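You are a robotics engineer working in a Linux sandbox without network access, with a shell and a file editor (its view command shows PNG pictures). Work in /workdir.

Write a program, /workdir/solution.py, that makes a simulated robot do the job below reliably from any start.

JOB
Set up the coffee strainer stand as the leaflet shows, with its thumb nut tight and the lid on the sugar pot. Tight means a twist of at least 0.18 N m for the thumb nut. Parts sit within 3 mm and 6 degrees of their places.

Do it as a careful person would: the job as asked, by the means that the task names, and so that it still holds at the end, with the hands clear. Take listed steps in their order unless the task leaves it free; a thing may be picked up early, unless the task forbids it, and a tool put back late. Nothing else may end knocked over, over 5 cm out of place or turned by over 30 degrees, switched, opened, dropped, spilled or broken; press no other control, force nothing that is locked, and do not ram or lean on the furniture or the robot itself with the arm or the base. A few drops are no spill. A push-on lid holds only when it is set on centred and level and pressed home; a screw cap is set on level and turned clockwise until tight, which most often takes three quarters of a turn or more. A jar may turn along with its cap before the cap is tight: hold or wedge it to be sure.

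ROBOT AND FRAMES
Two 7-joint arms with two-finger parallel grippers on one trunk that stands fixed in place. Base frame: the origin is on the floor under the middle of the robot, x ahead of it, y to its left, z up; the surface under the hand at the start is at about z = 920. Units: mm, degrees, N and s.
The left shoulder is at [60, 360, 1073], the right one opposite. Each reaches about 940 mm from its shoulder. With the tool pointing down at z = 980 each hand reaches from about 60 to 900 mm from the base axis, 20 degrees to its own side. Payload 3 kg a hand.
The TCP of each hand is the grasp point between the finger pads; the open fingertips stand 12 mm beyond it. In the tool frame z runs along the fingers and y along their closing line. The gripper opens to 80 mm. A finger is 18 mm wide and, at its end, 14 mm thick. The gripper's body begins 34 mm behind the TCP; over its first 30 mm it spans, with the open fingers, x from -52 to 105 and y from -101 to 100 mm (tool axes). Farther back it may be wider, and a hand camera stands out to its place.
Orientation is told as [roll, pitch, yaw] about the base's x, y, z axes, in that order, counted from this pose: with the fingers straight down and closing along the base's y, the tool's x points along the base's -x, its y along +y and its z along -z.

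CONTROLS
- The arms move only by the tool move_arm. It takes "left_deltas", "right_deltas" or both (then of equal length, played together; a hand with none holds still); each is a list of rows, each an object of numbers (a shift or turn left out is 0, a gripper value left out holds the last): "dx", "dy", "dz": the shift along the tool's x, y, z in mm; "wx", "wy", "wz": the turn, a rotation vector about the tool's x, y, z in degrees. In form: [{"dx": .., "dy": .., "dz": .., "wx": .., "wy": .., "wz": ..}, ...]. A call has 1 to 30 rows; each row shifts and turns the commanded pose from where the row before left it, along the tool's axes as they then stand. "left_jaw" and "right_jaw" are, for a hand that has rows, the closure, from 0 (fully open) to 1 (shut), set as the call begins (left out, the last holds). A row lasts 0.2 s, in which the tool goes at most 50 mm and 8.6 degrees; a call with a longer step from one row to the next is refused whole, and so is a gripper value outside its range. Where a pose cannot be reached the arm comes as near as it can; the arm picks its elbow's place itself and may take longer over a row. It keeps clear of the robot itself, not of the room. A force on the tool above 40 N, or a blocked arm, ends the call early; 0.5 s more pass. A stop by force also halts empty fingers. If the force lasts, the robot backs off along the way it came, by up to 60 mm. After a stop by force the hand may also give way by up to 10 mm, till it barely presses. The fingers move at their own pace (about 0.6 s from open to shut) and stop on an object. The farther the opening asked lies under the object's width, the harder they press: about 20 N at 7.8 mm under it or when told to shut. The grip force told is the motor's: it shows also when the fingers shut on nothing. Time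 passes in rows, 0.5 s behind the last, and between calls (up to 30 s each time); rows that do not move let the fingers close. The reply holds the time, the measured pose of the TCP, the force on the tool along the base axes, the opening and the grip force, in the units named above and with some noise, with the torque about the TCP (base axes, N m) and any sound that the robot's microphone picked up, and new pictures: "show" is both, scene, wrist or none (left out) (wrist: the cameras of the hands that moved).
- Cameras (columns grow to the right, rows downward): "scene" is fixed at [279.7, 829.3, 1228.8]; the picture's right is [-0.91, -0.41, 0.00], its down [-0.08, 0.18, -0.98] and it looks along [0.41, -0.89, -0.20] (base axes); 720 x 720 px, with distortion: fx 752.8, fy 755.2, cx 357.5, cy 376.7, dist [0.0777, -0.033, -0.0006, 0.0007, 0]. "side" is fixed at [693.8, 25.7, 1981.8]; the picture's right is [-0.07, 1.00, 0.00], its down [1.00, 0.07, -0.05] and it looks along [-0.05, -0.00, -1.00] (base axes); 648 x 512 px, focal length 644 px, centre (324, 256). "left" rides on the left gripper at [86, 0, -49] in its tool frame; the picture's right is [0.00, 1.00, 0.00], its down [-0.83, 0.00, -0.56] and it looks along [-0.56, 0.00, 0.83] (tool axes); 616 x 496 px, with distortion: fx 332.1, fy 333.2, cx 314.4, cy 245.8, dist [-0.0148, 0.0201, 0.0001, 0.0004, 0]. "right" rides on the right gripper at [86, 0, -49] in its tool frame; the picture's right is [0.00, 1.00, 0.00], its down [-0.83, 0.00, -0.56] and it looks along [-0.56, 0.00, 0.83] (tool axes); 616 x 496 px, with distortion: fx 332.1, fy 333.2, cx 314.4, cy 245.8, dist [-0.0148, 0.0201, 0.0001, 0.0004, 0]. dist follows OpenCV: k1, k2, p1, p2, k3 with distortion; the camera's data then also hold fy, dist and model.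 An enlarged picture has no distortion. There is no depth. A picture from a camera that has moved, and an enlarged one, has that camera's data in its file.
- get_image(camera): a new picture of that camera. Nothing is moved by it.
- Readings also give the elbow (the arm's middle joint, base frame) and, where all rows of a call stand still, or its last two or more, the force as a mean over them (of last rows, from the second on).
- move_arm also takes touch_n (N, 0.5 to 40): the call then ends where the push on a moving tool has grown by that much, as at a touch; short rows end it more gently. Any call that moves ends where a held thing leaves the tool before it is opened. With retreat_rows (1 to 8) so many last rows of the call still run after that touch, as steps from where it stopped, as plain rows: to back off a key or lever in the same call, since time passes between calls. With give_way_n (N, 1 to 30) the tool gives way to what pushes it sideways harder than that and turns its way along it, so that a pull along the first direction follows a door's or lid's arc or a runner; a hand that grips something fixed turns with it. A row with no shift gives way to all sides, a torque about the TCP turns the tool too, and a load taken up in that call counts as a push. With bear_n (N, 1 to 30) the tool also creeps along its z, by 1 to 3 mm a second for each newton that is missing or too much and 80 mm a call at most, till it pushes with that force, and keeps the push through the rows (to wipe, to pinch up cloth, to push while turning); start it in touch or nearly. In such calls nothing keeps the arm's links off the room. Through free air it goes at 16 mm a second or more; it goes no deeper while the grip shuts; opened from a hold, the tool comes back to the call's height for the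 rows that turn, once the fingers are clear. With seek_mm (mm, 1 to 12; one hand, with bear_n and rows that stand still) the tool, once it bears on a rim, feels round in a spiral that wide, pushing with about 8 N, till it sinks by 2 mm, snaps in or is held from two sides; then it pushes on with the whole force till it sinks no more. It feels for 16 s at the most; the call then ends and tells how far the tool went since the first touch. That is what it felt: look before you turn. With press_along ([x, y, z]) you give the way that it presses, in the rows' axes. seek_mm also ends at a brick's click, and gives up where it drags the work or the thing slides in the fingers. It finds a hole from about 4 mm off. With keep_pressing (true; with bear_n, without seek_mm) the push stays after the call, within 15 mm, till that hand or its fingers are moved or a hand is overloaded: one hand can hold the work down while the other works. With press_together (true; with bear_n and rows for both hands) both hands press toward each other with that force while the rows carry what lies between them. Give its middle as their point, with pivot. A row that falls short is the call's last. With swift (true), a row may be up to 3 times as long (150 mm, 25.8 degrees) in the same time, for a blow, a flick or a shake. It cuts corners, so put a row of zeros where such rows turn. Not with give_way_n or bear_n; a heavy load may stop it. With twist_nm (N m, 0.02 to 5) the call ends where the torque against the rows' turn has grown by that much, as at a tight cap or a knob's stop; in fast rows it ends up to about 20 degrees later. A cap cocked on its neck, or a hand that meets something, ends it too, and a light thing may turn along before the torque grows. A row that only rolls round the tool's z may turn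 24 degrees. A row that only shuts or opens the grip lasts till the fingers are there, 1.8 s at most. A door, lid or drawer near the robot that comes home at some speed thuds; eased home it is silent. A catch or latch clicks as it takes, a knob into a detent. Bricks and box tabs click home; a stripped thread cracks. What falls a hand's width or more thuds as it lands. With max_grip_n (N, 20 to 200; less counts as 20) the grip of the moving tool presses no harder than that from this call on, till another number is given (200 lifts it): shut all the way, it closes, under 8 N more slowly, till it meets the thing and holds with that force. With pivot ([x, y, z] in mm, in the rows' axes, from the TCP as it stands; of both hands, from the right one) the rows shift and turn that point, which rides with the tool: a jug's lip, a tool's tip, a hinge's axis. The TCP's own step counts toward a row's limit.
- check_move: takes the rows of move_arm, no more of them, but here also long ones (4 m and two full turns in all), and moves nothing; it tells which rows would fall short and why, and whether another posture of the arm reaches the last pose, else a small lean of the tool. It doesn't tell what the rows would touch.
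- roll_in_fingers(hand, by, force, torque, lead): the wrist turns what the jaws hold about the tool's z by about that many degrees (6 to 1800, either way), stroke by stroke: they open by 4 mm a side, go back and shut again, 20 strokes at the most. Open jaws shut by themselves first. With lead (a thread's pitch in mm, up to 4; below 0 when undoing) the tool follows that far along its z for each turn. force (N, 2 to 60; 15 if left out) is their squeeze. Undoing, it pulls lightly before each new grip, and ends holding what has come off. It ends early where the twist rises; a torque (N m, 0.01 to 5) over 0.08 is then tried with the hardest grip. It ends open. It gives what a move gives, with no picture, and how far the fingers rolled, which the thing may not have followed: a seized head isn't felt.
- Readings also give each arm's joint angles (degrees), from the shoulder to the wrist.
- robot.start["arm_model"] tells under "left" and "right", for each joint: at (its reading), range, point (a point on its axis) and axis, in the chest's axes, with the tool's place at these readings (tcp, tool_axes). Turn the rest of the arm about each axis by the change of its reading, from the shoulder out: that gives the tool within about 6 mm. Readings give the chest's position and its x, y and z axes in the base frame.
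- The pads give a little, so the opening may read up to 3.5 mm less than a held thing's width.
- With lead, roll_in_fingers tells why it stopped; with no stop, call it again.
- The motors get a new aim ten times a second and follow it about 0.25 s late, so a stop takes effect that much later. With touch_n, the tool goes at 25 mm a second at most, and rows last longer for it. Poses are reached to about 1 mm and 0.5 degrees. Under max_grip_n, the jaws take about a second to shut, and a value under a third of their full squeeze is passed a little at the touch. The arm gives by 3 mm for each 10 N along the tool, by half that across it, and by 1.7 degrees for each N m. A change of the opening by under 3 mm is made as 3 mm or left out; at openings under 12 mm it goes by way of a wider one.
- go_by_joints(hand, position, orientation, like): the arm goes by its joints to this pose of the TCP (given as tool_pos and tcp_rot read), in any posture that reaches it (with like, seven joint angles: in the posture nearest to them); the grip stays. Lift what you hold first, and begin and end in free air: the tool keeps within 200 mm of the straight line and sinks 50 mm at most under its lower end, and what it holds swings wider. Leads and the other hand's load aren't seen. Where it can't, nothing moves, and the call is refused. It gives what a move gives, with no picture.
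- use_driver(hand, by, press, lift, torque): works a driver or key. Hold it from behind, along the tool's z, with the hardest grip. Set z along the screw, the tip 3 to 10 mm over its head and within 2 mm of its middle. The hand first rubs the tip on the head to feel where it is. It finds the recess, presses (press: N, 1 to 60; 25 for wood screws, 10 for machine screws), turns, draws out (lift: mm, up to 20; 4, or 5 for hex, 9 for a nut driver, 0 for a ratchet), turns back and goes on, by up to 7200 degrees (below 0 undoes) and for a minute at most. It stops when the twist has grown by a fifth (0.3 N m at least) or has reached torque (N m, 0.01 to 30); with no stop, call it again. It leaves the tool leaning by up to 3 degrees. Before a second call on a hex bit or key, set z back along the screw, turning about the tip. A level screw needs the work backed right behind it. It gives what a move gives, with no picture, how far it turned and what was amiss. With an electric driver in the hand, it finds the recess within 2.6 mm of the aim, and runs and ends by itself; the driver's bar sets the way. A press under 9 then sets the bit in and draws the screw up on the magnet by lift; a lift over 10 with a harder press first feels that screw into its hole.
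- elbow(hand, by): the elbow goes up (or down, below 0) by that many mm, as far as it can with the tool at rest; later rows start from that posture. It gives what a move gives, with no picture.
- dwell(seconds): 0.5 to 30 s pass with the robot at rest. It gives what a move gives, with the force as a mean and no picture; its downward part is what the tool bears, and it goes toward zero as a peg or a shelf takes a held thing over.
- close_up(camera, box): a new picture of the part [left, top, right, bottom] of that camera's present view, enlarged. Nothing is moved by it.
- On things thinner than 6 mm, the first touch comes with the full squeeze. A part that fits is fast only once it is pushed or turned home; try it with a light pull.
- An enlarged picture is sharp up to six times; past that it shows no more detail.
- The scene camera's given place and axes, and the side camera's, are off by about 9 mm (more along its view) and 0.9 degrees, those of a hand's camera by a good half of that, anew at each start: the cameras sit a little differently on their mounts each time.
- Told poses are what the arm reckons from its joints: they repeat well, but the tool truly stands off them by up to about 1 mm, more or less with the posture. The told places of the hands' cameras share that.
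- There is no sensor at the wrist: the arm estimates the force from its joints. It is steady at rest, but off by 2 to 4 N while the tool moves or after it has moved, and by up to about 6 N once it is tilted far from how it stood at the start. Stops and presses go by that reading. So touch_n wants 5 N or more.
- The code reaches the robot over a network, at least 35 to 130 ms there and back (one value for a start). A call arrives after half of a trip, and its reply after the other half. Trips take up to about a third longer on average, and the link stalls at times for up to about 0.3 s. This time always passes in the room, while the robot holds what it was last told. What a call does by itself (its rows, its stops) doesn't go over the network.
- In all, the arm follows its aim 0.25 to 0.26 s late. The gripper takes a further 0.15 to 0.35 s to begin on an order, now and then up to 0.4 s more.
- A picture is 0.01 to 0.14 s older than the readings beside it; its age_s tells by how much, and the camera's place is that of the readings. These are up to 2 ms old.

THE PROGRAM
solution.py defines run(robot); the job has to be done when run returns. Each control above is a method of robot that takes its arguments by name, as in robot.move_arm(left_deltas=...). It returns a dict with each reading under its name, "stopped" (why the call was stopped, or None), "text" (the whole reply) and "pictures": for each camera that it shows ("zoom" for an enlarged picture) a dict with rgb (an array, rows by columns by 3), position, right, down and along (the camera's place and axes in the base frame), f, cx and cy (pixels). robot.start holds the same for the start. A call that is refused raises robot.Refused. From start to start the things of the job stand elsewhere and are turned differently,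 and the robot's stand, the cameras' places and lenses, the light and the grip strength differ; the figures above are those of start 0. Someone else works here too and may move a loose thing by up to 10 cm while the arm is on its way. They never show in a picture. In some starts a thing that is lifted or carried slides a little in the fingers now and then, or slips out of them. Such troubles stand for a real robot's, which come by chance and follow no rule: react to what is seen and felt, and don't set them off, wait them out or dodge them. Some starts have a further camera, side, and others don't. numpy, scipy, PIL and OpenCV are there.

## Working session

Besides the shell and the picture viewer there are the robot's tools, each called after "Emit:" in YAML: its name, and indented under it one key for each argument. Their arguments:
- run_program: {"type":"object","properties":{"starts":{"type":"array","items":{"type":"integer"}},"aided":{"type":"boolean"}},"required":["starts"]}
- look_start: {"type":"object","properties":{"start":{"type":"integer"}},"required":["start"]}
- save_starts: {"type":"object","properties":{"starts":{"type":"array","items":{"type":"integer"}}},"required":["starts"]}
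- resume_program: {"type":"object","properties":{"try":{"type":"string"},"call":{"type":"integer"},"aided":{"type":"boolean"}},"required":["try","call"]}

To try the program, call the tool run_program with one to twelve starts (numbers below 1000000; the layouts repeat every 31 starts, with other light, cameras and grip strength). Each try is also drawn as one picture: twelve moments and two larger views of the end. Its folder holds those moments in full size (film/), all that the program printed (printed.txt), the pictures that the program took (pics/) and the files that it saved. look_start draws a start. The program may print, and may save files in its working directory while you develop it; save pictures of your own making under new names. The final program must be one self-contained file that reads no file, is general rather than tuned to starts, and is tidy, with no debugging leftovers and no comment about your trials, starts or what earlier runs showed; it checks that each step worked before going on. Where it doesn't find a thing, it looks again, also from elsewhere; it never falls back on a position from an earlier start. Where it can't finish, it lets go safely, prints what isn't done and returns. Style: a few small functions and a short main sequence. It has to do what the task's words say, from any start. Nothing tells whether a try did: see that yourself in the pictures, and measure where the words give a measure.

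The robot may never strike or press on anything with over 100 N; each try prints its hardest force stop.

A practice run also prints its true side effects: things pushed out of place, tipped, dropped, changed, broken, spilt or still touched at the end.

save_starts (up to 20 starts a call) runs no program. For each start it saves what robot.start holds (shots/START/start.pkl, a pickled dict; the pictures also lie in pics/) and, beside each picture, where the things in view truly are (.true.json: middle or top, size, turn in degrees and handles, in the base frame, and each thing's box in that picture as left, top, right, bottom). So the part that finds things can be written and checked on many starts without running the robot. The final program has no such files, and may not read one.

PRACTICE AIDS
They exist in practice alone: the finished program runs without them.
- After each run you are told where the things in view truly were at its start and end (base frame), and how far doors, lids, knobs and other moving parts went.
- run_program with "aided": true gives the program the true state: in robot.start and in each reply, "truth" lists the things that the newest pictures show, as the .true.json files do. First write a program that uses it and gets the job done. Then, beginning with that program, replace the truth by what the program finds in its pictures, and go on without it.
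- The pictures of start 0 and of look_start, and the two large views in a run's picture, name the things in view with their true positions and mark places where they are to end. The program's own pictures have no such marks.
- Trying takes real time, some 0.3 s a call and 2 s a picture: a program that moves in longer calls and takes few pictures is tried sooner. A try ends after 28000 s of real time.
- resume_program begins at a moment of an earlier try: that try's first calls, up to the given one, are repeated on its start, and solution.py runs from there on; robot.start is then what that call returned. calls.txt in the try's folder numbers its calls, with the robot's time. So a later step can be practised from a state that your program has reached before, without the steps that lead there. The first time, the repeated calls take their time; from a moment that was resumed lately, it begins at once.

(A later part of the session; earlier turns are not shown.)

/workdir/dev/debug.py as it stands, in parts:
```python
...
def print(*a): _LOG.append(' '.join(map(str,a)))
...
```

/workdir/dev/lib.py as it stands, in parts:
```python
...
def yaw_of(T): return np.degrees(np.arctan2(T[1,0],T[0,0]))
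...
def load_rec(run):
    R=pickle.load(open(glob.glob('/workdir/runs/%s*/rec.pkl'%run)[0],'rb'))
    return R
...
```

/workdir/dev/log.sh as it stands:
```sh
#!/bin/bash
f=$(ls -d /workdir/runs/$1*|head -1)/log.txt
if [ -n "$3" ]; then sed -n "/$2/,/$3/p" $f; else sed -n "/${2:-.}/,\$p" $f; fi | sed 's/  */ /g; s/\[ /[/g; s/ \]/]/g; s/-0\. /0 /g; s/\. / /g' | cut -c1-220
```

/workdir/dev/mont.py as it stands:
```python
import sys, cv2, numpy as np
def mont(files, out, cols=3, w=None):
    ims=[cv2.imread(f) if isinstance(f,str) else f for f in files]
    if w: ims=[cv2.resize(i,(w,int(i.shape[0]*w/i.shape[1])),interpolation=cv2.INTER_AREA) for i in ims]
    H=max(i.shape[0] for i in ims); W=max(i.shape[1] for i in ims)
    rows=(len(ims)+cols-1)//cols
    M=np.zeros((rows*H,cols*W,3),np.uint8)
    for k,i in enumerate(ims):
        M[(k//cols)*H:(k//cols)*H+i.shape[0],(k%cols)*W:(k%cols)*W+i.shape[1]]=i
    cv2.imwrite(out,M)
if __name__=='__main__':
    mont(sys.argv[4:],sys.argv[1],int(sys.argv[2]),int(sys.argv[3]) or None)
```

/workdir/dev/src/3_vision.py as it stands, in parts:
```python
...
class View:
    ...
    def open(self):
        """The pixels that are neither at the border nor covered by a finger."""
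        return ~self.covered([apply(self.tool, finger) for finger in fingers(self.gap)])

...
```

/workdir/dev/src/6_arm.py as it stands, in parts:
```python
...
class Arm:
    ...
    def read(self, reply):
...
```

```bash
cd /workdir; cat dev/src/7_job.py
```

```text
# ---------------------------------------------------------------- turning the nut

PITCH, THREAD = 1, 6  # the nut's lead, and how far it runs down the stud
KNURL = 30            # the angle from one flat of its rim to the next
TIGHT = .2            # N m
ENTRY = 40            # how far off the hand stops before it goes in


def stroke_plan(scene, nut, failed):
    """The hand, grip, first heading and span that allow the longest easy strokes about the nut."""
    plans = []
    for hand, grip in product(SIDE, round_grips(1, 26.3)):
        tools = nut @ spins(len(HEADINGS)) @ grip.tool
        strains = posture(hand, tools)[0]
        free = np.array([strain < .95 and leeway(scene, hand, 'nut', tool, grip) > 0 for strain, tool in zip(strains, tools)])
        entries = posture(hand, tools @ lift(-ENTRY))[0] < 1.1
        for first, count in product(range(len(tools)), range(3, 14, 2)):
            span = np.arange(first, first + count) % len(tools)
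            if free[span].all() and entries[span[-1]]:
                cost = 6 / (count - 1) + grip.cost + strains[span].max() ** 2 + setbacks(failed, hand, tools[span[-1]]) / 2
                plans.append((cost, hand, grip, HEADINGS[first], HEADINGS.step * (count - 1)))
    if not plans:
        raise Trouble('no hand can turn the nut')
    return min(plans, key=lambda plan: plan[0])[1:]


class Strokes:
    """A hand that turns the nut: it grips, turns clockwise through a span, opens and swings back."""

    def __init__(self, arm, nut, grip, low, span):
        self.arm, self.nut, self.grip, self.low, self.high, self.span = arm, nut, grip, low, low + span, span
        self.clear = grip.width + 14

    def tool(self, heading, height=0):
        return self.nut @ pose((0, 0, height), heading) @ self.grip.tool

    def swing(self, start, end, height=0, step=7.5):
        if not self.arm.send([self.tool(heading, height) for heading in np.linspace(start, end, 2 + int(abs(end - start) / step))[1:]]):
            raise Trouble('the hand was stopped at the nut')

    def stroke(self, height, step):
        self.arm.open_to(0)
        if abs(self.arm.gap + .2 - self.grip.width) > 1.2:
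            raise Trouble('the fingers have no hold on the nut')
        self.swing(self.high, self.low, height, step)
        self.arm.open_to(self.clear)
        self.swing(self.low, self.high, height)

    def torques(self, gap):
        """The torque on the hand at short steps of a tightening turn. Their errors are left, or they would add up in the grip."""
        self.arm.open_to(gap)
        headings, torques = self.high - np.arange(3, min(self.span, 3 * KNURL) + 1, 3), []
        for heading in headings:
            self.arm.send([self.arm.tool @ inv(self.tool(heading + 3)) @ self.tool(heading)] * 3)
            torques.append(self.arm.torque[2])
        self.arm.open_to(self.clear)
        self.swing(headings[-1], self.high)
        return np.array(torques)

    def twist(self):
        """The peak of the twist that the nut withstands, which swells and ebbs as the fingers ride over the knurl."""
        torques = self.torques(0) - self.torques(self.clear)
        return torques.mean() + 2 * abs(np.mean(torques * np.exp(2j * np.pi * 3 * np.arange(len(torques)) / KNURL)))

    def run_down(self):
        """Runs the nut down the stud and turns on slowly till it is tight. Returns the twist that it withstands."""
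        for turned in np.arange(0, THREAD / PITCH + .5, self.span / 360):
            self.stroke(max(0, THREAD - turned * PITCH), 7.5)
        for _ in range(3):
            for _ in range(0, 720, self.span):
                self.stroke(0, 3)
            if (twist := self.twist()) > TIGHT:
                break
        if twist < TIGHT / 2:
            raise Trouble('the nut does not get tight')
        return twist


# ---------------------------------------------------------------- keeping track of the things

OVERVIEWS = (580, 200, 0, 72), (700, 170, -160, 88)  # aim of the left camera in x and y, its yaw and slope; the right mirrors it
SPARE_VIEWS = (780, 330, -90, 70), (450, 250, -90, 80), (520, 0, -30, 60)
BASE_VIEWS = (20, 0, 230, -180, 85), (-30, 0, 230, -90, 55), (0, 40, 300, 45, 60), (0, 0, 240, 0, 45)


class Eyes:
    """Finds and measures the things with the two arms' cameras, and knows which parts are on their seats."""

    def __init__(self, robot):
        self.scene, self.seated = Scene(), []
        self.arms = {hand: Arm(robot, hand, self.scene) for hand in SIDE}

    def use(self, hand):
        """The arm to work with, once the other is out of its way."""
        for other in self.arms.values():
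            if other.hand != hand or other.wound_up:
                other.park()
        return self.arms[hand]

    def overview(self, hand, aims):
        arm, side = self.use(hand), SIDE[hand]
        arm.open_to(80)
        return [arm.look_from(viewpoint((x, y * side, self.scene.table), 410, yaw * side, slope)) for x, y, yaw, slope in aims]

    def circle(self, target, distance, count):
        """Views of a place from several sides, taken by the arm that gets round it best."""
        options = {hand: arm.viewpoints(target, distance) for hand, arm in self.arms.items()}
        hand = max(options, key=lambda hand: len(options[hand]))
        return self.use(hand).look_round(options[hand], count) if options[hand] else []

    def calibrate(self, hand):
        """Learns how a camera sits on its hand from views of the base. Returns views of the table."""
        scene, arm, side, views = self.scene, self.arms[hand], SIDE[hand], self.overview(hand, OVERVIEWS)

        def base_shows(views):
            return any(scene.search('base', [view], UNCALIBRATED) for view in views[::-1])

        if not (base_shows(views) or base_shows(self.overview(hand, SPARE_VIEWS))):
            raise Trouble('the base is not to be seen')
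        views += [arm.look_from(viewpoint(scene.at['base'][:3, 3] + (x, y * side, 28), distance, yaw * side, slope))
                  for x, y, distance, yaw, slope in BASE_VIEWS]
        fit = max((scene.fit('base', scene.at['base'] @ turn, views, (10, 10, 1, .02, .02, 5) + MOUNT, 20) for turn in spins(2)),
                  key=lambda fit: fit.share)
        if not fit.share > .55:
            raise Trouble('the views of the base do not agree')
        scene.at['base'], arm.camera.mount = fit.pose, arm.camera.mount @ fit.mount
        return views[:3]

    def survey(self):
        """Calibrates the cameras and looks for the things as they are laid out. Tells whether all parts were found."""
        views, missing = [view for hand in SIDE for view in self.calibrate(hand)], ['leaflet', *PARTS]
        for hand in (None, *SIDE):
            views += self.overview(hand, SPARE_VIEWS) if hand and missing else []
            missing = [name for name in missing if not self.scene.search(name, views)]
        self.note_beaker()
        return not set(missing) & set(PARTS)

    def look_again(self):
        """Finds whatever has fallen over or is no longer where it was."""
        scene, views = self.scene, [view for hand in SIDE for view in self.overview(hand, OVERVIEWS)]
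        if scene.likeness('base', scene.at['base'], views) < .5 and scene.search('base', views):
            for name in self.seated:
                scene.at[name] = seat(scene, name)
        for name in PARTS:
            T = scene.at.get(name)
            if name not in self.seated and (T is None or not THINGS[name].upright(T) or scene.likeness(name, T, views) < .55):
                self.find(name, views)
        self.note_beaker()
        self.inspect()

    def find(self, name, views):
        """Looks closely at the places where a part may have got to, till it is found."""
        scene = self.scene
        expected = [scene.at.pop(name)] if name in scene.at else []
        expected += [seat(scene, name)] if PARTS[name].support in scene.at else []
        for hand in (None, *SIDE):
            views = views + (self.overview(hand, SPARE_VIEWS) if hand else [])
            spots = scene.spots(name, views) + ([] if hand else [scene.at['base'][:3, 3] + (0, 0, 120)])
            if any(self.examine(name, spot, views, expected) for spot in spots):
                return

    def examine(self, name, spot, views=(), expected=()):
        """Looks at a spot from several sides, and notes how a part lies there. Tells whether it does."""
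        close = self.circle(spot, 220 + norm(THINGS[name].high - THINGS[name].low) / 2, 4)
        self.scene.at.pop(name, None)
        if close:
            spot = min(self.scene.spots(name, [*close, *views]) or [spot], key=lambda other: norm(other - spot))
            return self.scene.settle(name, spot, close, expected)

    def note_beaker(self):
        """The beaker stands under the strainer as long as that hangs in it."""
        place = self.scene.at.get('strainer', EYE) @ inv(THINGS['strainer'].rest)
        if abs(place[2, 3] - self.scene.table) < 6 and place[2, 2] > .95:
            self.scene.at['beaker'] = pose((*place[:2, 3], self.scene.table))

    def carry_along(self, support, former):
        """Lets the parts that are seated on a thing follow it from its former pose."""
        for name in self.seated:
            if PARTS[name].support == support:
                before = self.scene.at[name]
                self.scene.at[name] = pose((seat(self.scene, name) - former @ PARTS[name].seat)[:3, 3]) @ before
                self.carry_along(name, before)

    def measure(self, name, views, slack, axes=None):
        """Corrects a thing's pose from views that show it; the search for its edges widens till most of them are found."""
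        former = self.scene.at[name]
        fit = self.scene.fit(name, former, views, slack, 3, axes)
        for reach in (7, 14):
            if fit.share < .75:
                wider = self.scene.fit(name, former, views, np.multiply(slack, reach / 3), reach, axes)
                fit = wider if wider.share > fit.share + .05 else fit
        if fit.share < .45:
            self.seated = [other for other in self.seated if other != name]
            raise Trouble(f'the {name} is not where it should be')
        self.scene.at[name] = fit.pose
        self.carry_along(name, former)

    def miss(self, name):
        """By how many mm and degrees a part is off its seat. The nut may be anywhere on its thread."""
        goal, thing = seat(self.scene, name), THINGS[name]
        self.scene.at[name] = min(self.scene.at[name] @ thing.turns, key=lambda T: norm(step_to(goal, T)[3:]))
        miss = step_to(goal, self.scene.at[name])
        miss[2] -= np.clip(miss[2], -THREAD, 0) * (name == 'nut')
        return norm(miss[:3]), norm(miss[3:5] if thing.round else miss[3:])

    def inspect(self):
        """Measures the stand from several sides, and notes which parts are on their seats."""
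        views = self.circle(apply(self.scene.at['base'], np.array([-10, 0, 110 if 'lid' in self.seated else 70])), 300, 3)
        self.measure('base', views, STEADY)
        seated = []
        for name, part in PARTS.items():
            if name in self.scene.at and part.support in ('base', *seated) and self.miss(name)[0] < 20:
                if name == 'pot' and name in self.seated and 'lid' in self.scene.at and self.miss('lid')[0] < 20:
                    self.scene.at[name] = seat(self.scene, name)  # the lid hides its rim, and vouches for its place
                else:
                    self.measure(name, views, LOOSE)
                distance, angle = self.miss(name)
                if distance < part.play and angle < 2 * part.play:
                    seated.append(name)
                    self.scene.at[name][2, 3] = self.scene.at[name][2, 3] if name == 'nut' else seat(self.scene, name)[2, 3]
        self.seated = seated

    def check_surroundings(self, view):
        for name in set(self.scene.at) - {'beaker', 'leaflet', *self.seated}:
            share = self.scene.colour_share(name, self.scene.at[name], view)
            if share is not None and share < .2:
                raise Trouble(f'the {name} has been moved')

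    def watch(self, arm, support=None):
        """Measures the held part and what it goes onto in one picture."""
        view = arm.look()
        self.measure(arm.load, [view], IN_HAND, arm.tool @ PAD)
        arm.hold = inv(arm.tool) @ self.scene.at[arm.load]
        if support:
            self.measure(support, [view], STEADY)


# ---------------------------------------------------------------- the job

STEPS = 'survey', 'recover', 'make_room', 'post', 'mug', 'pot', 'lid', 'ring arm', 'nut', 'tighten', 'strainer', 'straighten'
DROOP = pose(roll=5)  # how the ring arm hangs on the post till the nut clamps it
TRIES = 12


class Job:
    """The steps of the job. A step that is a part's name brings that part to its seat; the others are methods."""

    def __init__(self, robot):
        self.eyes, self.done, self.failed = Eyes(robot), set(), {name: [] for name in PARTS}
        self.scene = self.eyes.scene

    def to_do(self):
        return [step for step in STEPS if step not in self.done and step not in self.eyes.seated]

    def do(self, step):
        if step in PARTS:
            self.bring(step)
        else:
            getattr(self, step)()
            self.done.add(step)

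    def survey(self):
        if self.eyes.survey():
            self.done.add('recover')

    def recover(self):
        self.withdraw()
        self.eyes.look_again()

    def withdraw(self):
        """Puts back what a hand still holds, and takes the hands away."""
        for arm in self.eyes.arms.values():
            if arm.load:
                arm.slide(lift(hover(arm.load)) @ arm.tool, 8)
                arm.travel(lift(hover(arm.load)) @ arm.origin @ inv(arm.hold))
                arm.slide(lift(-3) @ arm.origin @ inv(arm.hold), 2, touch_n=8)
                self.scene.at[arm.load] = arm.origin
            if arm.gap < 75:
                arm.let_go(arm.gap + 8)
        for arm in self.eyes.arms.values():
            arm.park()

    def make_room(self):
        """Moves aside any part that no hand would get at once the earlier parts stand in their places."""
        future = Scene()
        future.at.update(self.scene.at)
        for name in PARTS:
            if name in self.scene.at and not plan(future, name):
                moves = (first_move(self.scene, name, place) for place, _ in stages(self.scene, name)
                         if THINGS[name].upright(place) and norm((place - self.scene.at['base'])[:2, 3]) > 190)
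                self.carry(name, next(filter(None, moves), None), None)
            future.at[name] = seat(future, name)

    def bring(self, name):
        if name not in self.scene.at:
            raise Trouble(f'the {name} is not to be seen')
        move = plan(self.scene, name, self.failed[name]) or way_out(self.scene, name, self.failed[name])
        self.carry(name, move, PARTS[name].support if move and move.final else None)
        if move.final:
            self.scene.at[name] = seat(self.scene, name) @ (DROOP if name == 'ring arm' else EYE)
            self.eyes.inspect()
        elif not THINGS[name].upright(move.goal):
            self.eyes.examine(name, apply(move.goal, np.vstack(THINGS[name].patches).mean(0)))

    def carry(self, name, move, support):
        """Picks a part up and puts it onto a support, or else onto the table."""
        if not move:
            raise Trouble(f'no grip is found for the {name}')
        self.failed[name] += [(move.hand, place @ move.grip.tool) for place in (self.scene.at[name], move.goal)]
        goal = inv(self.scene.at.get(support, EYE)) @ move.goal
        arm = self.grasp(name, move)
        arm.load, arm.hold, arm.origin = name, inv(move.grip.tool), self.scene.at[name]
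        if not arm.slide(lift(hover(name)) @ arm.tool, 8):
            raise Trouble(f'the {name} does not come up')
        self.eyes.watch(arm)
        self.put(arm, support, goal)
        arm.let_go(self.opening(arm, name, arm.tool, move.grip))
        self.scene.at[name] = self.scene.at.get(support, EYE) @ goal
        del self.failed[name][-2:]

    def opening(self, arm, name, tool, grip):
        """A gap that shares out the free room between the inside and the outside of the fingers."""
        return grip.width + 6 + np.clip(leeway(self.scene, arm.hand, name, tool, grip) - 3, 0, 12)

    def grasp(self, name, move):
        """Looks at a part again and again on the way in, and shuts the fingers on it. Returns the arm."""
        eyes, arm = self.eyes, self.eyes.use(move.hand)

        def tool(back=0):
            return self.scene.at[name] @ move.grip.tool @ lift(-back)

        arm.open_to(80)
        for back in (2 * STANDOFF, STANDOFF):
            view = arm.look_from(tool(back))
            eyes.check_surroundings(view)
            eyes.measure(name, [view], ON_TABLE)
        arm.open_to(self.opening(arm, name, tool(), move.grip))
        for back in (STANDOFF / 2, 0):
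            if not arm.slide(tool(back), 4, touch_n=9):
                raise Trouble(f'the fingers met something on their way to the {name}')
            eyes.measure(name, [arm.look()], np.minimum(ON_TABLE, STEADY))
        if norm(step_to(arm.tool, tool())[:3]) > 3:
            raise Trouble(f'the {name} has shifted')
        arm.aim(tool())
        arm.open_to(0)
        if abs(arm.gap + .7 - move.grip.width) > 3:
            raise Trouble(f'the fingers have no hold on the {name}')
        return arm

    def put(self, arm, support, place):
        """Lowers the held part onto a place, given in its support's frame, and tries again while it stands too high."""
        name, catch = arm.load, PARTS[arm.load].catch

        def goal():
            return self.scene.at.get(support, EYE) @ place

        arm.travel(lift(hover(name)) @ goal() @ inv(arm.hold))
        self.eyes.watch(arm, support)
        for trial in range(5):
            arm.slide(lift(catch + 5) @ goal() @ inv(arm.hold), 4, touch_n=9)
            self.eyes.watch(arm, support)
            tool = goal() @ inv(arm.hold)
            arm.aim(lift(catch + 3) @ tool, arm.hold)
            if trial and support:
                arm.feel_in()
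            arm.slide(lift(tool[2, 3] - arm.tool[2, 3] - 3) @ arm.tool, 1.2, touch_n=8)
            self.eyes.watch(arm)
            height = self.scene.at[name][2, 3] - goal()[2, 3]
            if -3.5 < height < (2 if support else 6):
                return
            arm.slide(lift(catch + 5 - height) @ arm.tool, 4)
        raise Trouble(f'the {name} does not go in')

    def tighten(self):
        scene = self.scene
        for name in ('post', 'ring arm'):
            scene.at[name] = seat(scene, name)
        nut = pose((*(scene.at['nut'] + seat(scene, 'nut'))[:2, 3] / 2, seat(scene, 'nut')[2, 3] - THREAD))
        hand, *strokes = stroke_plan(scene, nut, self.failed['nut'])
        arm = self.eyes.use(hand)
        strokes = Strokes(arm, nut, *strokes)
        self.failed['nut'].append((hand, strokes.tool(strokes.high)))
        arm.travel(strokes.tool(strokes.high) @ lift(-ENTRY))
        arm.open_to(strokes.clear)
        if not arm.slide(strokes.tool(strokes.high, THREAD), 4, touch_n=9):
            raise Trouble('the fingers met something on their way to the nut')
        print(f'The nut withstands a twist of {strokes.run_down():.2f} N m.')
        arm.let_go(strokes.clear)
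        scene.at['nut'] = seat(scene, 'nut') @ lift(-THREAD)
        self.eyes.inspect()
        if step_to(seat(scene, 'nut'), scene.at['nut'])[2] > -THREAD / 2:
            raise Trouble('the nut has not run down')

    def straighten(self):
        """Sets the post upright, and the ring arm, which the nut has dragged round, in line with the base.

        If the post then leans under its load, a slight further turn wedges it in its socket.
        """
        scene, ring = self.scene, RING_SPOT[:3, 3]
        for turn in (0, 1.3):
            place = seat(scene, 'post') @ PARTS['ring arm'].seat
            points, shift = np.array([0 * ring, ring]), place @ pose(yaw=turn) @ inv(scene.at['ring arm'])
            move = first_move(scene, 'ring arm', scene.at['ring arm'])
            if not move or norm(apply(place, points) - apply(scene.at['ring arm'], points), axis=1).max() < 2.5:
                return
            arm = self.grasp('ring arm', move)
            arm.aim(shift @ arm.tool)
            for name in ('post', 'ring arm', 'nut', 'strainer'):
                scene.at[name] = shift @ scene.at[name]
            arm.let_go(self.opening(arm, 'ring arm', arm.tool, move.grip))
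            self.eyes.inspect()


def run(robot):
    job, tries = Job(robot), Counter()
    while job.to_do() and tries[step := job.to_do()[0]] < TRIES:
        tries[step] += 1
        try:
            job.do(step)
        except Exception as trouble:
            print(f'Trouble: {trouble}.')
            job.done.discard('recover')
    with suppress(Trouble, robot.Refused):
        job.withdraw()
    left = [step for step in job.to_do() if step != 'recover']
    print('Not done: ' + ', '.join(left) if left else 'The stand is set up.')
```

```bash
cd /workdir; cat dev/debug.py dev/lib.py dev/show.py; dev/log.sh 040_start88 | head -80
```

```text
# ================= practice-only logging
import pickle, traceback, time as _t
np.set_printoptions(suppress=True, linewidth=170, precision=1)
_REC=[]; _STATE={}; _RESUME=None; _NAME={'soapstone base':'base','square post':'post','enamel mug':'mug','sugar pot':'pot','sugar pot lid':'lid','ring arm':'ring arm','coffee strainer':'strainer','thumb nut':'nut','drip beaker':'beaker','coffee stand leaflet':'leaflet'}
_S={'time':0,'truth':{},'n':0,'calls':0}
import builtins as _b
_LOG=[]; _ALL={}
def print(*a): _LOG.append(' '.join(map(str,a)))
def _verdict():
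    if 'base' not in _ALL: return ''
    b=_ALL['base']; B=pose((*b['centre'][:2],920),b['yaw']); out=[]
    want={'post':((-40,47,99),None),'mug':((-50.8,-27.9,52),200),'pot':((60,-15,45.8),None),'lid':((60,-15,76.1),None),'ring arm':((-40,0,170),0),'nut':((-40,47,185),None),'strainer':((-5.5,-24,156.5),0)}
    for n,(p,y) in want.items():
        t=_ALL.get(n)
        if t: out.append('%s %s t%d%s'%(n[:4],np.round(apply(inv(B),np.array(t['centre']))-p).astype(int).tolist(),t['tilt'],'' if y is None else ' y%d'%wrap(t['yaw']-b['yaw']-y)))
    return ' | '.join(out).replace(', ',',')
def _call(r,kw):
    try: return r.move_arm(**kw)
    except r.Refused as e: print('  !! refused',e); raise
class _Robot:
    def __init__(s,r): s.r=r; s.start=r.start
    def __getattr__(s,k): return getattr(s.r,k)
    def move_arm(s,**kw):
        r=_call(s.r,kw); _S['time']=r['time_s']; _S['calls']+=1
        h='left' if 'left_deltas' in kw else 'right'
        if r['stopped'] or 'reach' in r['text'] or 'sound' in r['text'].lower() or 'heard' in r['text']:
            keys=('time_s','tool_pos','tcp_rot','wrist_','finger_','joint','elbow','chest','mean force')
            print('    call',_S['calls'],'STOP',[l.split('; the commanded')[0].replace('the force on the tool changed by as much as was asked','touch')[:200] for l in r['text'].split('\n') if not any(k in l.split(':')[0] for k in keys)],r[h+'_tool_pos'],r[h+'_wrist_force'],r[h+'_finger_gap'])
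        _S['last']=r
        return r
    def go_by_joints(s,**kw):
        print('  unwind'); r=s.r.go_by_joints(**kw); _S['calls']+=1; return r
    def get_image(s,camera):
        r=s.r.get_image(camera=camera); _S['pic']=r['pictures'][camera]; _S['calls']+=1
        _S['truth']={_NAME.get(t['name'],t['name']):t for t in r.get('truth',[])}; _ALL.update(_S['truth'])
        return r
_look=Arm.look
def _l(s):
    v=_look(s); v.n=len(_REC); _REC.append(dict(hand=s.hand,pic=_S['pic'],tool=s.tool,gap=s.gap,at=dict(s.scene.at),load=s.load,truth=_S['truth'],cam=s.camera,fits=[])); return v
Arm.look=_l
_measure=Eyes.measure
_MID={'base':(0,0,14),'post':(0,0,92),'mug':(11,0,29),'pot':(0,0,22.8),'lid':(0,0,14.5),'ring arm':(0,-47,7),'nut':(0,0,8),'strainer':(34.5,0,-20.5)}
def _err(name,N):
    t=_S['truth'].get(name)
    return ('err',apply(N,np.array(_MID[name],float))-t['centre'],'tilt',round(float(np.degrees(np.arccos(np.clip(N[2,2],-1,1))))),t['tilt']) if t else ()
def _m(s,name,views,slack,axes=None):
    T=s.scene.at[name]; shares=[]; fit=s.scene.fit
    def f(*a): r=fit(*a); shares.append(round(r.share,2)); return r
    s.scene.fit=f
    try: _measure(s,name,views,slack,axes)
    finally:
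        del s.scene.fit
        N=s.scene.at[name]
        if views:
            _REC[views[-1].n]['fits'].append((name,T,N,slack,axes))
            print('    v%d%s %-8s'%(views[-1].n,'*'*(len(views)>1),name),np.array(shares).tolist(),'at',N[:3,3],'moved',np.r_[N[:3,3]-T[:3,3],Rotation.from_matrix(N[:3,:3]@T[:3,:3].T).as_rotvec(degrees=True)],*_err(name,N))
Eyes.measure=_m
_settle=Scene.settle
def _st(s,name,spot,views,former=()):
    r=_settle(s,name,spot,views,former); print('  settle',name,[v.n for v in views],r,*((s.at[name][:3,3],*_err(name,s.at[name])) if r else (_ALL.get(name,{}).get('centre'),))); return r
Scene.settle=_st
_insp=Eyes.inspect
def _in(s):
    _insp(s); print('  inspect',{n:np.round(s.miss(n),1).tolist() for n in PARTS if n in s.scene.at and PARTS[n].support in s.scene.at and s.miss(n)[0]<20},len(s.seated))
Eyes.inspect=_in
def _trace(cls,name,show=lambda *a:''):
    f=getattr(cls,name)
    def g(s,*a,**k):
        print('[%d s, call %d]'%(_S['time'],_S['calls']),name,show(s,*a))
        _STATE[_S['calls']]=_STATE.get(_S['calls']) or dict(at=dict(s.scene.at),done=set(s.done),seated=list(s.eyes.seated),arms={h:(a.camera.mount,a.camera.tint,a.load,a.hold,a.origin,a.easy_joints) for h,a in s.eyes.arms.items()})
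        return f(s,*a,**k)
    setattr(cls,name,g)
_trace(Job,'carry',lambda s,n,p,sup:(n,p.hand,sup,round(float(p.cost),2),angles(p.hand,s.scene.at[n]@p.grip.tool).round().tolist(),angles(p.hand,p.goal@p.grip.tool).round().tolist(),p.goal[:3,3].round().tolist()) if p else n)
_trace(Job,'do',lambda s,n:n); _trace(Job,'put')
_do=Job.do
def _d(s,step):
    try: _do(s,step)
    except Trouble: raise
    except Exception: print('  !! Error',' / '.join(traceback.format_exc().split('\n')[-6:])); print(traceback.format_exc()); raise
Job.do=_d
_sp=stroke_plan
def stroke_plan(*a): r=_sp(*a); print('    strokes',r[0],angles(r[0],r[1].tool).round(),r[2:]); return r
_tw=Strokes.twist
def _t2(s):
    r=_tw(s); t={_NAME.get(x['name']):x for x in _S['last'].get('truth',[])}; print('    twist %.3f'%r,t.get('nut',{}).get('yaw')); return r
Strokes.twist=_t2
_aim=Arm.aim
def _a(s,goal,held=EYE):
    c=_S['calls']; _aim(s,goal,held); print('    aim',_S['calls']-c,(s.tool@held)[:3,3]-(goal@held)[:3,3],'q',_S['last'][s.hand+'_joint angles'])
Arm.aim=_a
_ti=Trouble.__init__
def _tr(s,*a): print('  !! [%d s, call %d]'%(_S['time'],_S['calls']),*a); _ti(s,*a)
Trouble.__init__=_tr
def _digest():
    import re
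    out=[]
    for l in _LOG:
        if l.startswith('  settle'):
            m=re.match(r'  settle ([a-z ]+) \[(\d+).*?\] (\w+)(.*)',l); e=re.search(r'err \[(.*)\] tilt (\d+) (\d+)',l)
            l='%s v%s '%(m[1][:4],m[2])+('e%.0f t%s/%s'%(norm(np.array(e[1].split(),float)),e[2],e[3]) if e else m[3])
        elif '!!' in l: l='\n'+re.sub(r'\d+ s, call |the |has |out of the fingers| it should be','',l.strip()[3:])[:150]
        elif l.startswith('The nut'): l='\ntwist '+l.split()[-3]
        elif l.startswith(('Not','Trouble: ref')): l='\n'+l
        else: continue
        out.append(l)
    return '; '.join(out).replace('; \n',' | ')[-1100:]
_run=run
def run(robot):
    t=_t.process_time()
    if _RESUME:
        import glob
        init=Job.__init__
        def _init(job,robot):
            init(job,robot)
            st=pickle.load(open(glob.glob('/workdir/runs/%s*/state.pkl'%_RESUME[0])[0],'rb'))[_RESUME[1]]; _S['calls']=_RESUME[1]
            job.scene.at.update(st['at']); job.done=st['done']; job.eyes.seated=st['seated']
            for h,a in job.eyes.arms.items(): a.camera.mount,a.camera.tint,a.load,a.hold,a.origin,a.easy_joints=st['arms'][h]
            _RESUME[2](job)
        Job.__init__=_init
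    try: _run(_Robot(robot))
    except Exception: _b.print(traceback.format_exc()[-900:])
    finally:
        for r in _REC: r['cam']=(r['cam'].mount,r['cam'].tint)
        pickle.dump(_STATE,open('state.pkl','wb')); pickle.dump(_REC,open('rec.pkl','wb')); open('log.txt','w').write('\n'.join(_LOG)+'\n')
        _b.print(_digest()); _b.print(_verdict(),'cpu %.0f s, %d pictures'%(_t.process_time()-t,len(_REC)))
import sys,time,pickle,glob,json,os
exec(''.join(open(f).read() for f in sorted(glob.glob('/workdir/dev/src/[1-9]_*.py'))))
sys.path.insert(0,'/workdir/dev')
from mont import mont
np.set_printoptions(suppress=True,linewidth=170,precision=2)
NAME={'soapstone base':'base','square post':'post','enamel mug':'mug','sugar pot':'pot','sugar pot lid':'lid','ring arm':'ring arm','coffee strainer':'strainer','thumb nut':'nut','drip beaker':'beaker','coffee stand leaflet':'leaflet'}
def truth_pose(t):
    n=NAME[t['name']]; c=np.array(t['centre'],float); y=t['yaw']; c[2]=920.
    T=pose(c,y)
    if n=='post': T=pose(c,y+180)@THINGS[n].rest
    if n=='mug': T=T@pose((-11,0,0))
    if n=='ring arm': T=T@pose((0,47,0))
    if n=='strainer': T=T@pose((-34.5,0,70))
    if n=='leaflet': T=T@pose((0,-96,0))
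    return n,T
def yaw_of(T): return np.degrees(np.arctan2(T[1,0],T[0,0]))
def draw(scene,view,names=None,poses=None):
    im=cv2.cvtColor(cv2.cvtColor(view.lab/np.float32([1,1.5,1.5]),cv2.COLOR_Lab2RGB),cv2.COLOR_RGB2BGR); im=np.uint8(im.clip(0,1)*255)
    im[~view.open]//=2
    im=cv2.resize(im,None,fx=2,fy=2,interpolation=cv2.INTER_CUBIC)
    for n in names or scene.at:
        T=(poses or scene.at)[n]
        for v,p,t in scene.marks(n,T,[view]):
            for u in view.pixels(apply(T,p)): cv2.circle(im,(int((u[0]*2+.5)*16),int((u[1]*2+.5)*16)),20,(0,255,0),-1,cv2.LINE_AA,4)
    return im
def load_survey(f):
    recs,truth=pickle.load(open(f,'rb')); cams={h:Camera() for h in SIDE}
    V={h:[View(p,cams[h],tool,gap,920) for hh,p,tool,gap in recs if hh==h] for h in SIDE}
    return V,cams,dict(truth_pose(t) for t in truth.values())
def load_rec(run):
    R=pickle.load(open(glob.glob('/workdir/runs/%s*/rec.pkl'%run)[0],'rb'))
    return R
def rview(r):
    c=Camera(); c.mount,c.tint=r['cam']; v=View(r['pic'],c,r['tool'],r['gap'],920); s=Scene(); s.at=dict(r['at']); return v,s
def load_state(run,call=None):
    S=pickle.load(open(glob.glob('/workdir/runs/%s*/state.pkl'%run)[0],'rb'))
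    if call is None: return S
    s=Scene(); s.at=dict(S[call]['at']); return s,S[call]
exec(open('/workdir/dev/lib.py').read())
# usage: show.py RUN name halfwidth_mm k1 k2 ...
R=load_rec(sys.argv[1]); n=sys.argv[2]; hw=float(sys.argv[3]); ims=[]
for k in map(int,sys.argv[4:]):
    v,s=rview(R[k])
    for f in R[k]['fits']: s.at[f[0]]=f[2]
    t=R[k]['truth'].get(n); mid=apply(s.at[n],(THINGS[n].low+THINGS[n].high)/2) if n in s.at else np.array(t['centre'])
    im=draw(s,v,[n]) if n in s.at else draw(Scene(),v); c=(v.pixels(mid)*2).astype(int)
    w=min(490,int(2*hw*v.lens[0,0]/norm(mid-v.pose[:3,3]))); c=c.clip(0,1200)
    im=cv2.copyMakeBorder(im,800,800,800,800,0)[c[1]+800-w:c[1]+800+w,c[0]+800-w:c[0]+800+w]; ims.append(cv2.resize(im,(330,330),interpolation=cv2.INTER_AREA))
ims+=[ims[0]*0]*(-len(ims)%4 if len(ims)>4 else 0)
cv2.imwrite('/workdir/dev/m.png',np.vstack([np.hstack(ims[i:i+4]) for i in range(0,len(ims),4)]))
[0 s, call 0] do survey
[59 s, call 28] do make_room
[59 s, call 28] do post
[59 s, call 28] carry ('post', 'left', 'base', 0.78, [-93.0, 30.0, 0.0], [-88.0, -60.0, 0.0], [765.0, 53.0, 928.0])
 v12 post [0.87] at [586.3 123.6 930.9] moved [-0.4 0.6 -0.1 0 0 0.] err [0.3 0.7 -0.1] tilt 90 90
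 v13 post [0.88] at [586.1 123.9 930.8] moved [-0.3 0.3 0 0 0 -0.] err [0 1 -0.2] tilt 90 90
 v14 post [0.93] at [585.9 122.7 930.7] moved [-0.1 -1.2 -0.1 0 0 0.] err [-0.1 -0.2 -0.3] tilt 90 90
 v15 post [0.98] at [586 122.5 930.7] moved [0.1 -0.2 0 0 0 -0.] err [-0.1 -0.4 -0.3] tilt 90 90
 aim 4 [-0.6 -0.4 -0.2] q [42.0, 32.1, -2.0, 92.2, -23.3, 76.2, -42.8]
 v16 post [1.0] at [586.2 123.1 974.2] moved [0.1 0.7 -0.2 -0.2 0 0.1] err [0 -0.8 0.2] tilt 90 90
[112 s, call 46] put 
 v17 post [1.0] at [765.4 52.4 969.8] moved [0.6 -1.3 -0.4 -0.5 -0.2 -0.] err [0.9 -0.3 -0.2] tilt 1 0
 v17 base [0.83] at [719.2 12.7 919.6] moved [0.5 1 -1.4 0 0 -0.] err [1.2 -0.3 -0.4] tilt 0 0
 v18 post [1.0] at [764.1 53.9 951.6] moved [0.1 -0.2 -0.3 0 0 -0.] err [0.8 -1.3 -0.4] tilt 0 1
 v18 base [0.86] at [719.1 12.6 919.2] moved [-0.1 -0.1 -0.4 0 0 0.1] err [1.1 -0.4 -0.8] tilt 0 0
 aim 2 [0 0 0.2] q [2.7, 35.7, 13.5, 82.0, 59.5, 61.0, -105.8]
 v19 post [1.0] at [764.8 53 926.7] moved [-0.1 -0.4 -0.1 0 0 -0.] err [0.5 -1.5 -0.3] tilt 0 0
 v22* base [0.97] at [719.2 13.2 919.4] moved [0.1 0.5 0.2 0 0 -0.2] err [1.2 0.2 -0.6] tilt 0 0
 v22* post [0.83] at [765.6 54.6 926.3] moved [0.6 0.7 0 0.2 -0.3 -0.] err [1 0.3 -0.7] tilt 0 0
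 inspect {'post': [0.6, 0.4]} 1
[139 s, call 63] do mug
[139 s, call 63] carry ('mug', 'left', 'base', 0.14, [74.0, 15.0, 0.0], [-129.0, 15.0, 0.0], [694.0, 53.0, 942.0])
 v23 mug [0.78] at [666.6 385 920.1] moved [-0.4 0.2 0 0 0 -3.4] err [0.8 0.6 0.1] tilt 0 0
 v24 mug [0.87] at [666.5 384.5 920.] moved [-0.1 -0.4 -0.1 0 0 2.5] err [1 0.5 -0.] tilt 0 0
 v25 mug [0.86] at [666.6 384.8 919.9] moved [0.1 0.3 -0.1 0 0 0.] err [1.1 0.8 -0.1] tilt 0 0
 v26 mug [0.77] at [667 384.5 919.8] moved [0.4 -0.4 -0.2 0 0 -0.] err [1.5 0.5 -0.2] tilt 0 0
 aim 4 [0.2 -0.5 -0.] q [9.3, 20.1, -16.6, 107.0, 22.2, 61.3, 54.5]
 v27 mug [0.67, 0.72, 0.75] at [667.7 384 945.4] moved [0.8 0 -1 -1 0.3 -0.1] err [1.2 1.4 -1.5] tilt 1 0
[157 s, call 80] put 
 v28 mug [0.77] at [694.8 52 968.6] moved [1.2 -0.5 -0.6 -0.1 -0.1 -0.] err [-0.3 -1.5 -1.5] tilt 1 1
 v28 base [1.0] at [718.6 12.9 919.5] moved [-0.5 -0.2 0.1 0 0 -0.] err [0.6 -0.1 -0.5] tilt 0 0
 v29 mug [0.45, 0.44, 0.48] at [693.9 52.9 952.7] moved [-0.2 0.7 -0.1 0.1 0 -0.] err [-3.1 -1.9 -1.3] tilt 0 1
 v29 base [0.95] at [718.7 13 919.4] moved [0 0 -0.1 0 0 0.] err [0.7 0 -0.6] tilt 0 0
 aim 4 [0.1 -0.4 0.] q [24.9, 30.3, 5.2, 87.0, -18.7, 62.1, -90.1]
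 v30 mug [0.44, 0.49, 0.53] at [694.5 52.3 942.6] moved [1.2 0.6 1.1 0.3 -0.1 0.2] err [-1.7 -1.8 -0.3] tilt 1 1
 v33* base [0.94] at [719.4 13.2 919.7] moved [0.7 0.2 0.3 0 0 -0.1] err [1.4 0.2 -0.3] tilt 0 0
 v33* post [0.81] at [765.5 54.9 926.6] moved [-0.4 0.2 -0.2 0 0.1 -0.4] err [1 0.5 -0.4] tilt 0 0
 v33* mug [0.62, 0.61, 0.64] at [695 52.8 943.1] moved [1.4 0.4 0.7 -0.1 0.5 -0.1] err [-0.7 -1 0.1] tilt 0 0
 inspect {'post': [0.5, 0.3], 'mug': [0.6, 0.5]} 2
[189 s, call 100] do pot
[189 s, call 100] carry ('pot', 'right', 'base', 0.18, [120.0, 0.0, -0.0], [46.0, -0.0, -0.0], [706.0, -47.0, 943.0])
 v34 pot [0.95] at [558.1 -279.7 920.1] moved [-0.8 0.6 0 0 0 0.] err [0.1 -0.7 -0.1] tilt 0 0
 v35 pot [0.96] at [558 -279.7 920.1] moved [-0.1 0 0 0 0 0.] err [0 -0.7 -0.1] tilt 0 0
 v36 pot [0.93] at [557.9 -280.2 920.3] moved [-0.1 -0.5 0.2 0 0 0.] err [-0.1 -1.2 0.1] tilt 0 0
 v37 pot [0.93] at [558 -280.1 920.6] moved [0 0.1 0.3 0 0 0.] err [0 -1.1 0.4] tilt 0 0
 aim 4 [-0.1 -0.2 0.] q [48.5, 2.7, -39.4, 134.6, 2.9, 43.6, -113.2]
 v38 pot [0.95] at [558 -280.6 947.4] moved [-0.2 -0.1 0.2 -0.1 -0.1 0.] err [0.1 -0.6 0.2] tilt 0 0
[213 s, call 118] put 
 v39 pot [0.84] at [706.1 -46.9 969.3] moved [1.3 -0.8 -0.1 -0.2 0 -0.] err [0.1 -0.8 1.1] tilt 0 0
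 v39 base [0.91] at [718.1 11.9 920.5] moved [-1.3 -1.3 0.8 0 0 0.2] err [0.1 -1.1 0.5] tilt 0 0
 v40 pot [0.83] at [705.1 -48.9 954.3] moved [0.3 0.6 0.4 0 -0.1 0.] err [0.1 -0.8 1.1] tilt 0 0
 v40 base [0.93] at [717.6 12.4 921.1] moved [-0.5 0.5 0.6 0 0 -0.] err [-0.4 -0.6 1.1] tilt 0 0
 aim 4 [0 -0.7 0.1] q [46.2, 36.9, -27.1, 81.9, 18.1, 65.3, -30.1]
 v41 pot [0.86] at [704.5 -48.8 944.4] moved [0.1 -0.2 -0.1 -0.3 0.3 0.] err [0.6 -0.7 1.2] tilt 0 0
 v44* base [0.87] at [719.3 13.1 920.2] moved [1.6 0.7 -0.9 0 0 -0.2] err [1.2 0.1 0.2] tilt 0 0
 v44* post [0.85] at [765.4 54.6 926.6] moved [0.1 -0.1 -0.6 0 0 -0.1] err [1 0.3 -0.4] tilt 0 0
 v44* mug [0.63, 0.59, 0.64] at [695.1 52.7 943.2] moved [0.3 0.1 0.1 0.1 -0.1 -0.3] err [-0.6 -1 0.3] tilt 0 0
 v44* pot [0.92] at [705.4 -47.8 943.] moved [1.2 0.1 -1.1 0.1 0 0.] err [1.4 0.1 -0.2] tilt 0 0
 inspect {'post': [0.4, 0.3], 'mug': [0.9, 0.6], 'pot': [0.6, 0.1]} 3
[246 s, call 138] do lid
[246 s, call 138] carry ('lid', 'right', 'pot', 0.3, [105.0, 15.0, 0.0], [167.0, 15.0, -0.0], [705.0, -48.0, 982.0])
 v45 lid [0.98] at [442.3 -65.7 919.7] moved [-0.2 0 0 0 0 0.] err [1.3 -0.7 0.2] tilt 0 0
 v46 lid [0.99] at [441.8 -65.9 919.7] moved [-0.5 -0.1 0 0 0 -0.] err [0.8 -0.9 0.2] tilt 0 0
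 v47 lid [0.89] at [441.8 -65.7 920.] moved [0 0.2 0.3 0 0 0.] err [0.8 -0.7 0.5] tilt 0 0
 v48 lid [0.92] at [441.8 -65.5 920.3] moved [0 0.2 0.4 0 0 -0.] err [0.8 -0.5 0.8] tilt 0 0
 aim 4 [-0.5 -0.1 -0.4] q [64.4, 2.6, -22.9, 134.3, -16.0, 51.1, -52.7]
 v49 lid [0.87] at [442 -66.5 949.4] moved [0.4 -0.2 -0.4 0.2 0 -0.] err [0.1 -1.5 0.9] tilt 0 0
[270 s, call 156] put 
 v50 lid [0.8] at [704.9 -49.6 1010.2] moved [-0.7 -1.4 0.1 0 0.1 0.] err [-0.2 -0.7 0.7] tilt 0 1
 v50 pot [0.95] at [704.4 -49.2 943.4] moved [-1 -1.3 0.2 0 0 -0.] err [0.4 -1.2 0.2] tilt 0 0
 v51 lid [0.84] at [704.1 -48.9 994.] moved [-0.1 0.2 -0.1 0.1 -0.1 -0.] err [0.2 -1 0.5] tilt 0 1
 v51 pot [0.91] at [704.6 -49.2 943.5] moved [0.2 -0.1 0.2 0 0 -0.] err [0.6 -1.3 0.3] tilt 0 0
 aim 4 [-0.1 0.3 0.4] q [48.5, 28.0, -24.5, 93.6, 1.3, 48.8, -139.4]
 call 165 STOP ['stopped in row 12 (right hand): touch'] [704.4, -48.1, 1011.6] [-0.2, 1.6, 0.8] 13.0
 v52 lid [0.71, 0.71, 0.71] at [704.8 -49.5 982.7] moved [-0.4 -0.2 0.1 0.1 0.2 0.] err [-0.2 -1.5 1.2] tilt 0 0
 call 175 STOP ['left hand out of reach, approached as far as the arm can: row 8 (row 8: joint 1 at its end (1 is at the shoulder); short by 9.0 mm and 4.0 degrees)'] [615.4, -24.9, 1164.5] [-0.5, 1.0, 0.1] 80.1
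 v55* base [0.91] at [719.4 13.1 920.] moved [0.1 0 -0.2 0 0 -0.] err [1.3 0.1 0.] tilt 0 0
 v55* post [0.84] at [765.5 54.6 926.7] moved [0 -0.1 -0.4 0 -0.1 0.1] err [1 0.3 -0.3] tilt 0 0
 v55* mug [0.62, 0.59, 0.62] at [695.4 52.6 943.3] moved [0.1 -0.1 0.3 -0.1 -0.3 0.7] err [-0.6 -1.1 0.3] tilt 0 0
 v55* lid [0.71, 0.71, 0.71] at [705.8 -48.2 981.9] moved [1.3 1.1 -0.2 -0.3 0.1 -0.] err [0.8 -0.1 0.4] tilt 0 0
```

```bash
cd /workdir; python3 dev/show.py 040_start88 mug 70 27 28 29 30 31 32 33 44; python3 - <<'E'
exec(open('/workdir/dev/lib.py').read())
R=load_rec('040_start88')
for k in range(23,45):
    t=R[k]['truth'].get('mug')
    if t: print(k,t['centre'],t['yaw'],t['tilt'], yaw_of(R[k]['at']['mug']).round(1))
E
```

```text
23 [673.0, 376.0, 949.0] -51.0 0 -45.9
24 [673.0, 376.0, 949.0] -51.0 0 -49.3
25 [673.0, 376.0, 949.0] -51.0 0 -46.8
26 [673.0, 376.0, 949.0] -51.0 0 -46.8
27 [674.0, 375.0, 976.0] -51.0 0 -46.7
28 [691.0, 64.0, 999.0] 107.0 1 111.6
29 [693.0, 65.0, 983.0] 102.0 1 111.2
30 [692.0, 64.0, 972.0] 103.0 1 111.6
31 [692.0, 64.0, 972.0] 103.0 0 111.4
32 [692.0, 64.0, 972.0] 103.0 0 111.4
33 [692.0, 64.0, 972.0] 103.0 0 111.4
34 [692.0, 64.0, 972.0] 103.0 0 111.3
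35 [692.0, 64.0, 972.0] 103.0 0 111.3
36 [692.0, 64.0, 972.0] 103.0 0 111.3
37 [692.0, 64.0, 972.0] 103.0 0 111.3
38 [692.0, 64.0, 972.0] 103.0 0 111.3
39 [692.0, 64.0, 972.0] 103.0 0 111.3
40 [692.0, 64.0, 972.0] 103.0 0 111.3
41 [692.0, 64.0, 972.0] 103.0 0 111.3
42 [692.0, 64.0, 972.0] 103.0 0 111.3
43 [692.0, 64.0, 972.0] 103.0 0 111.3
44 [692.0, 64.0, 972.0] 103.0 0 111.3
```

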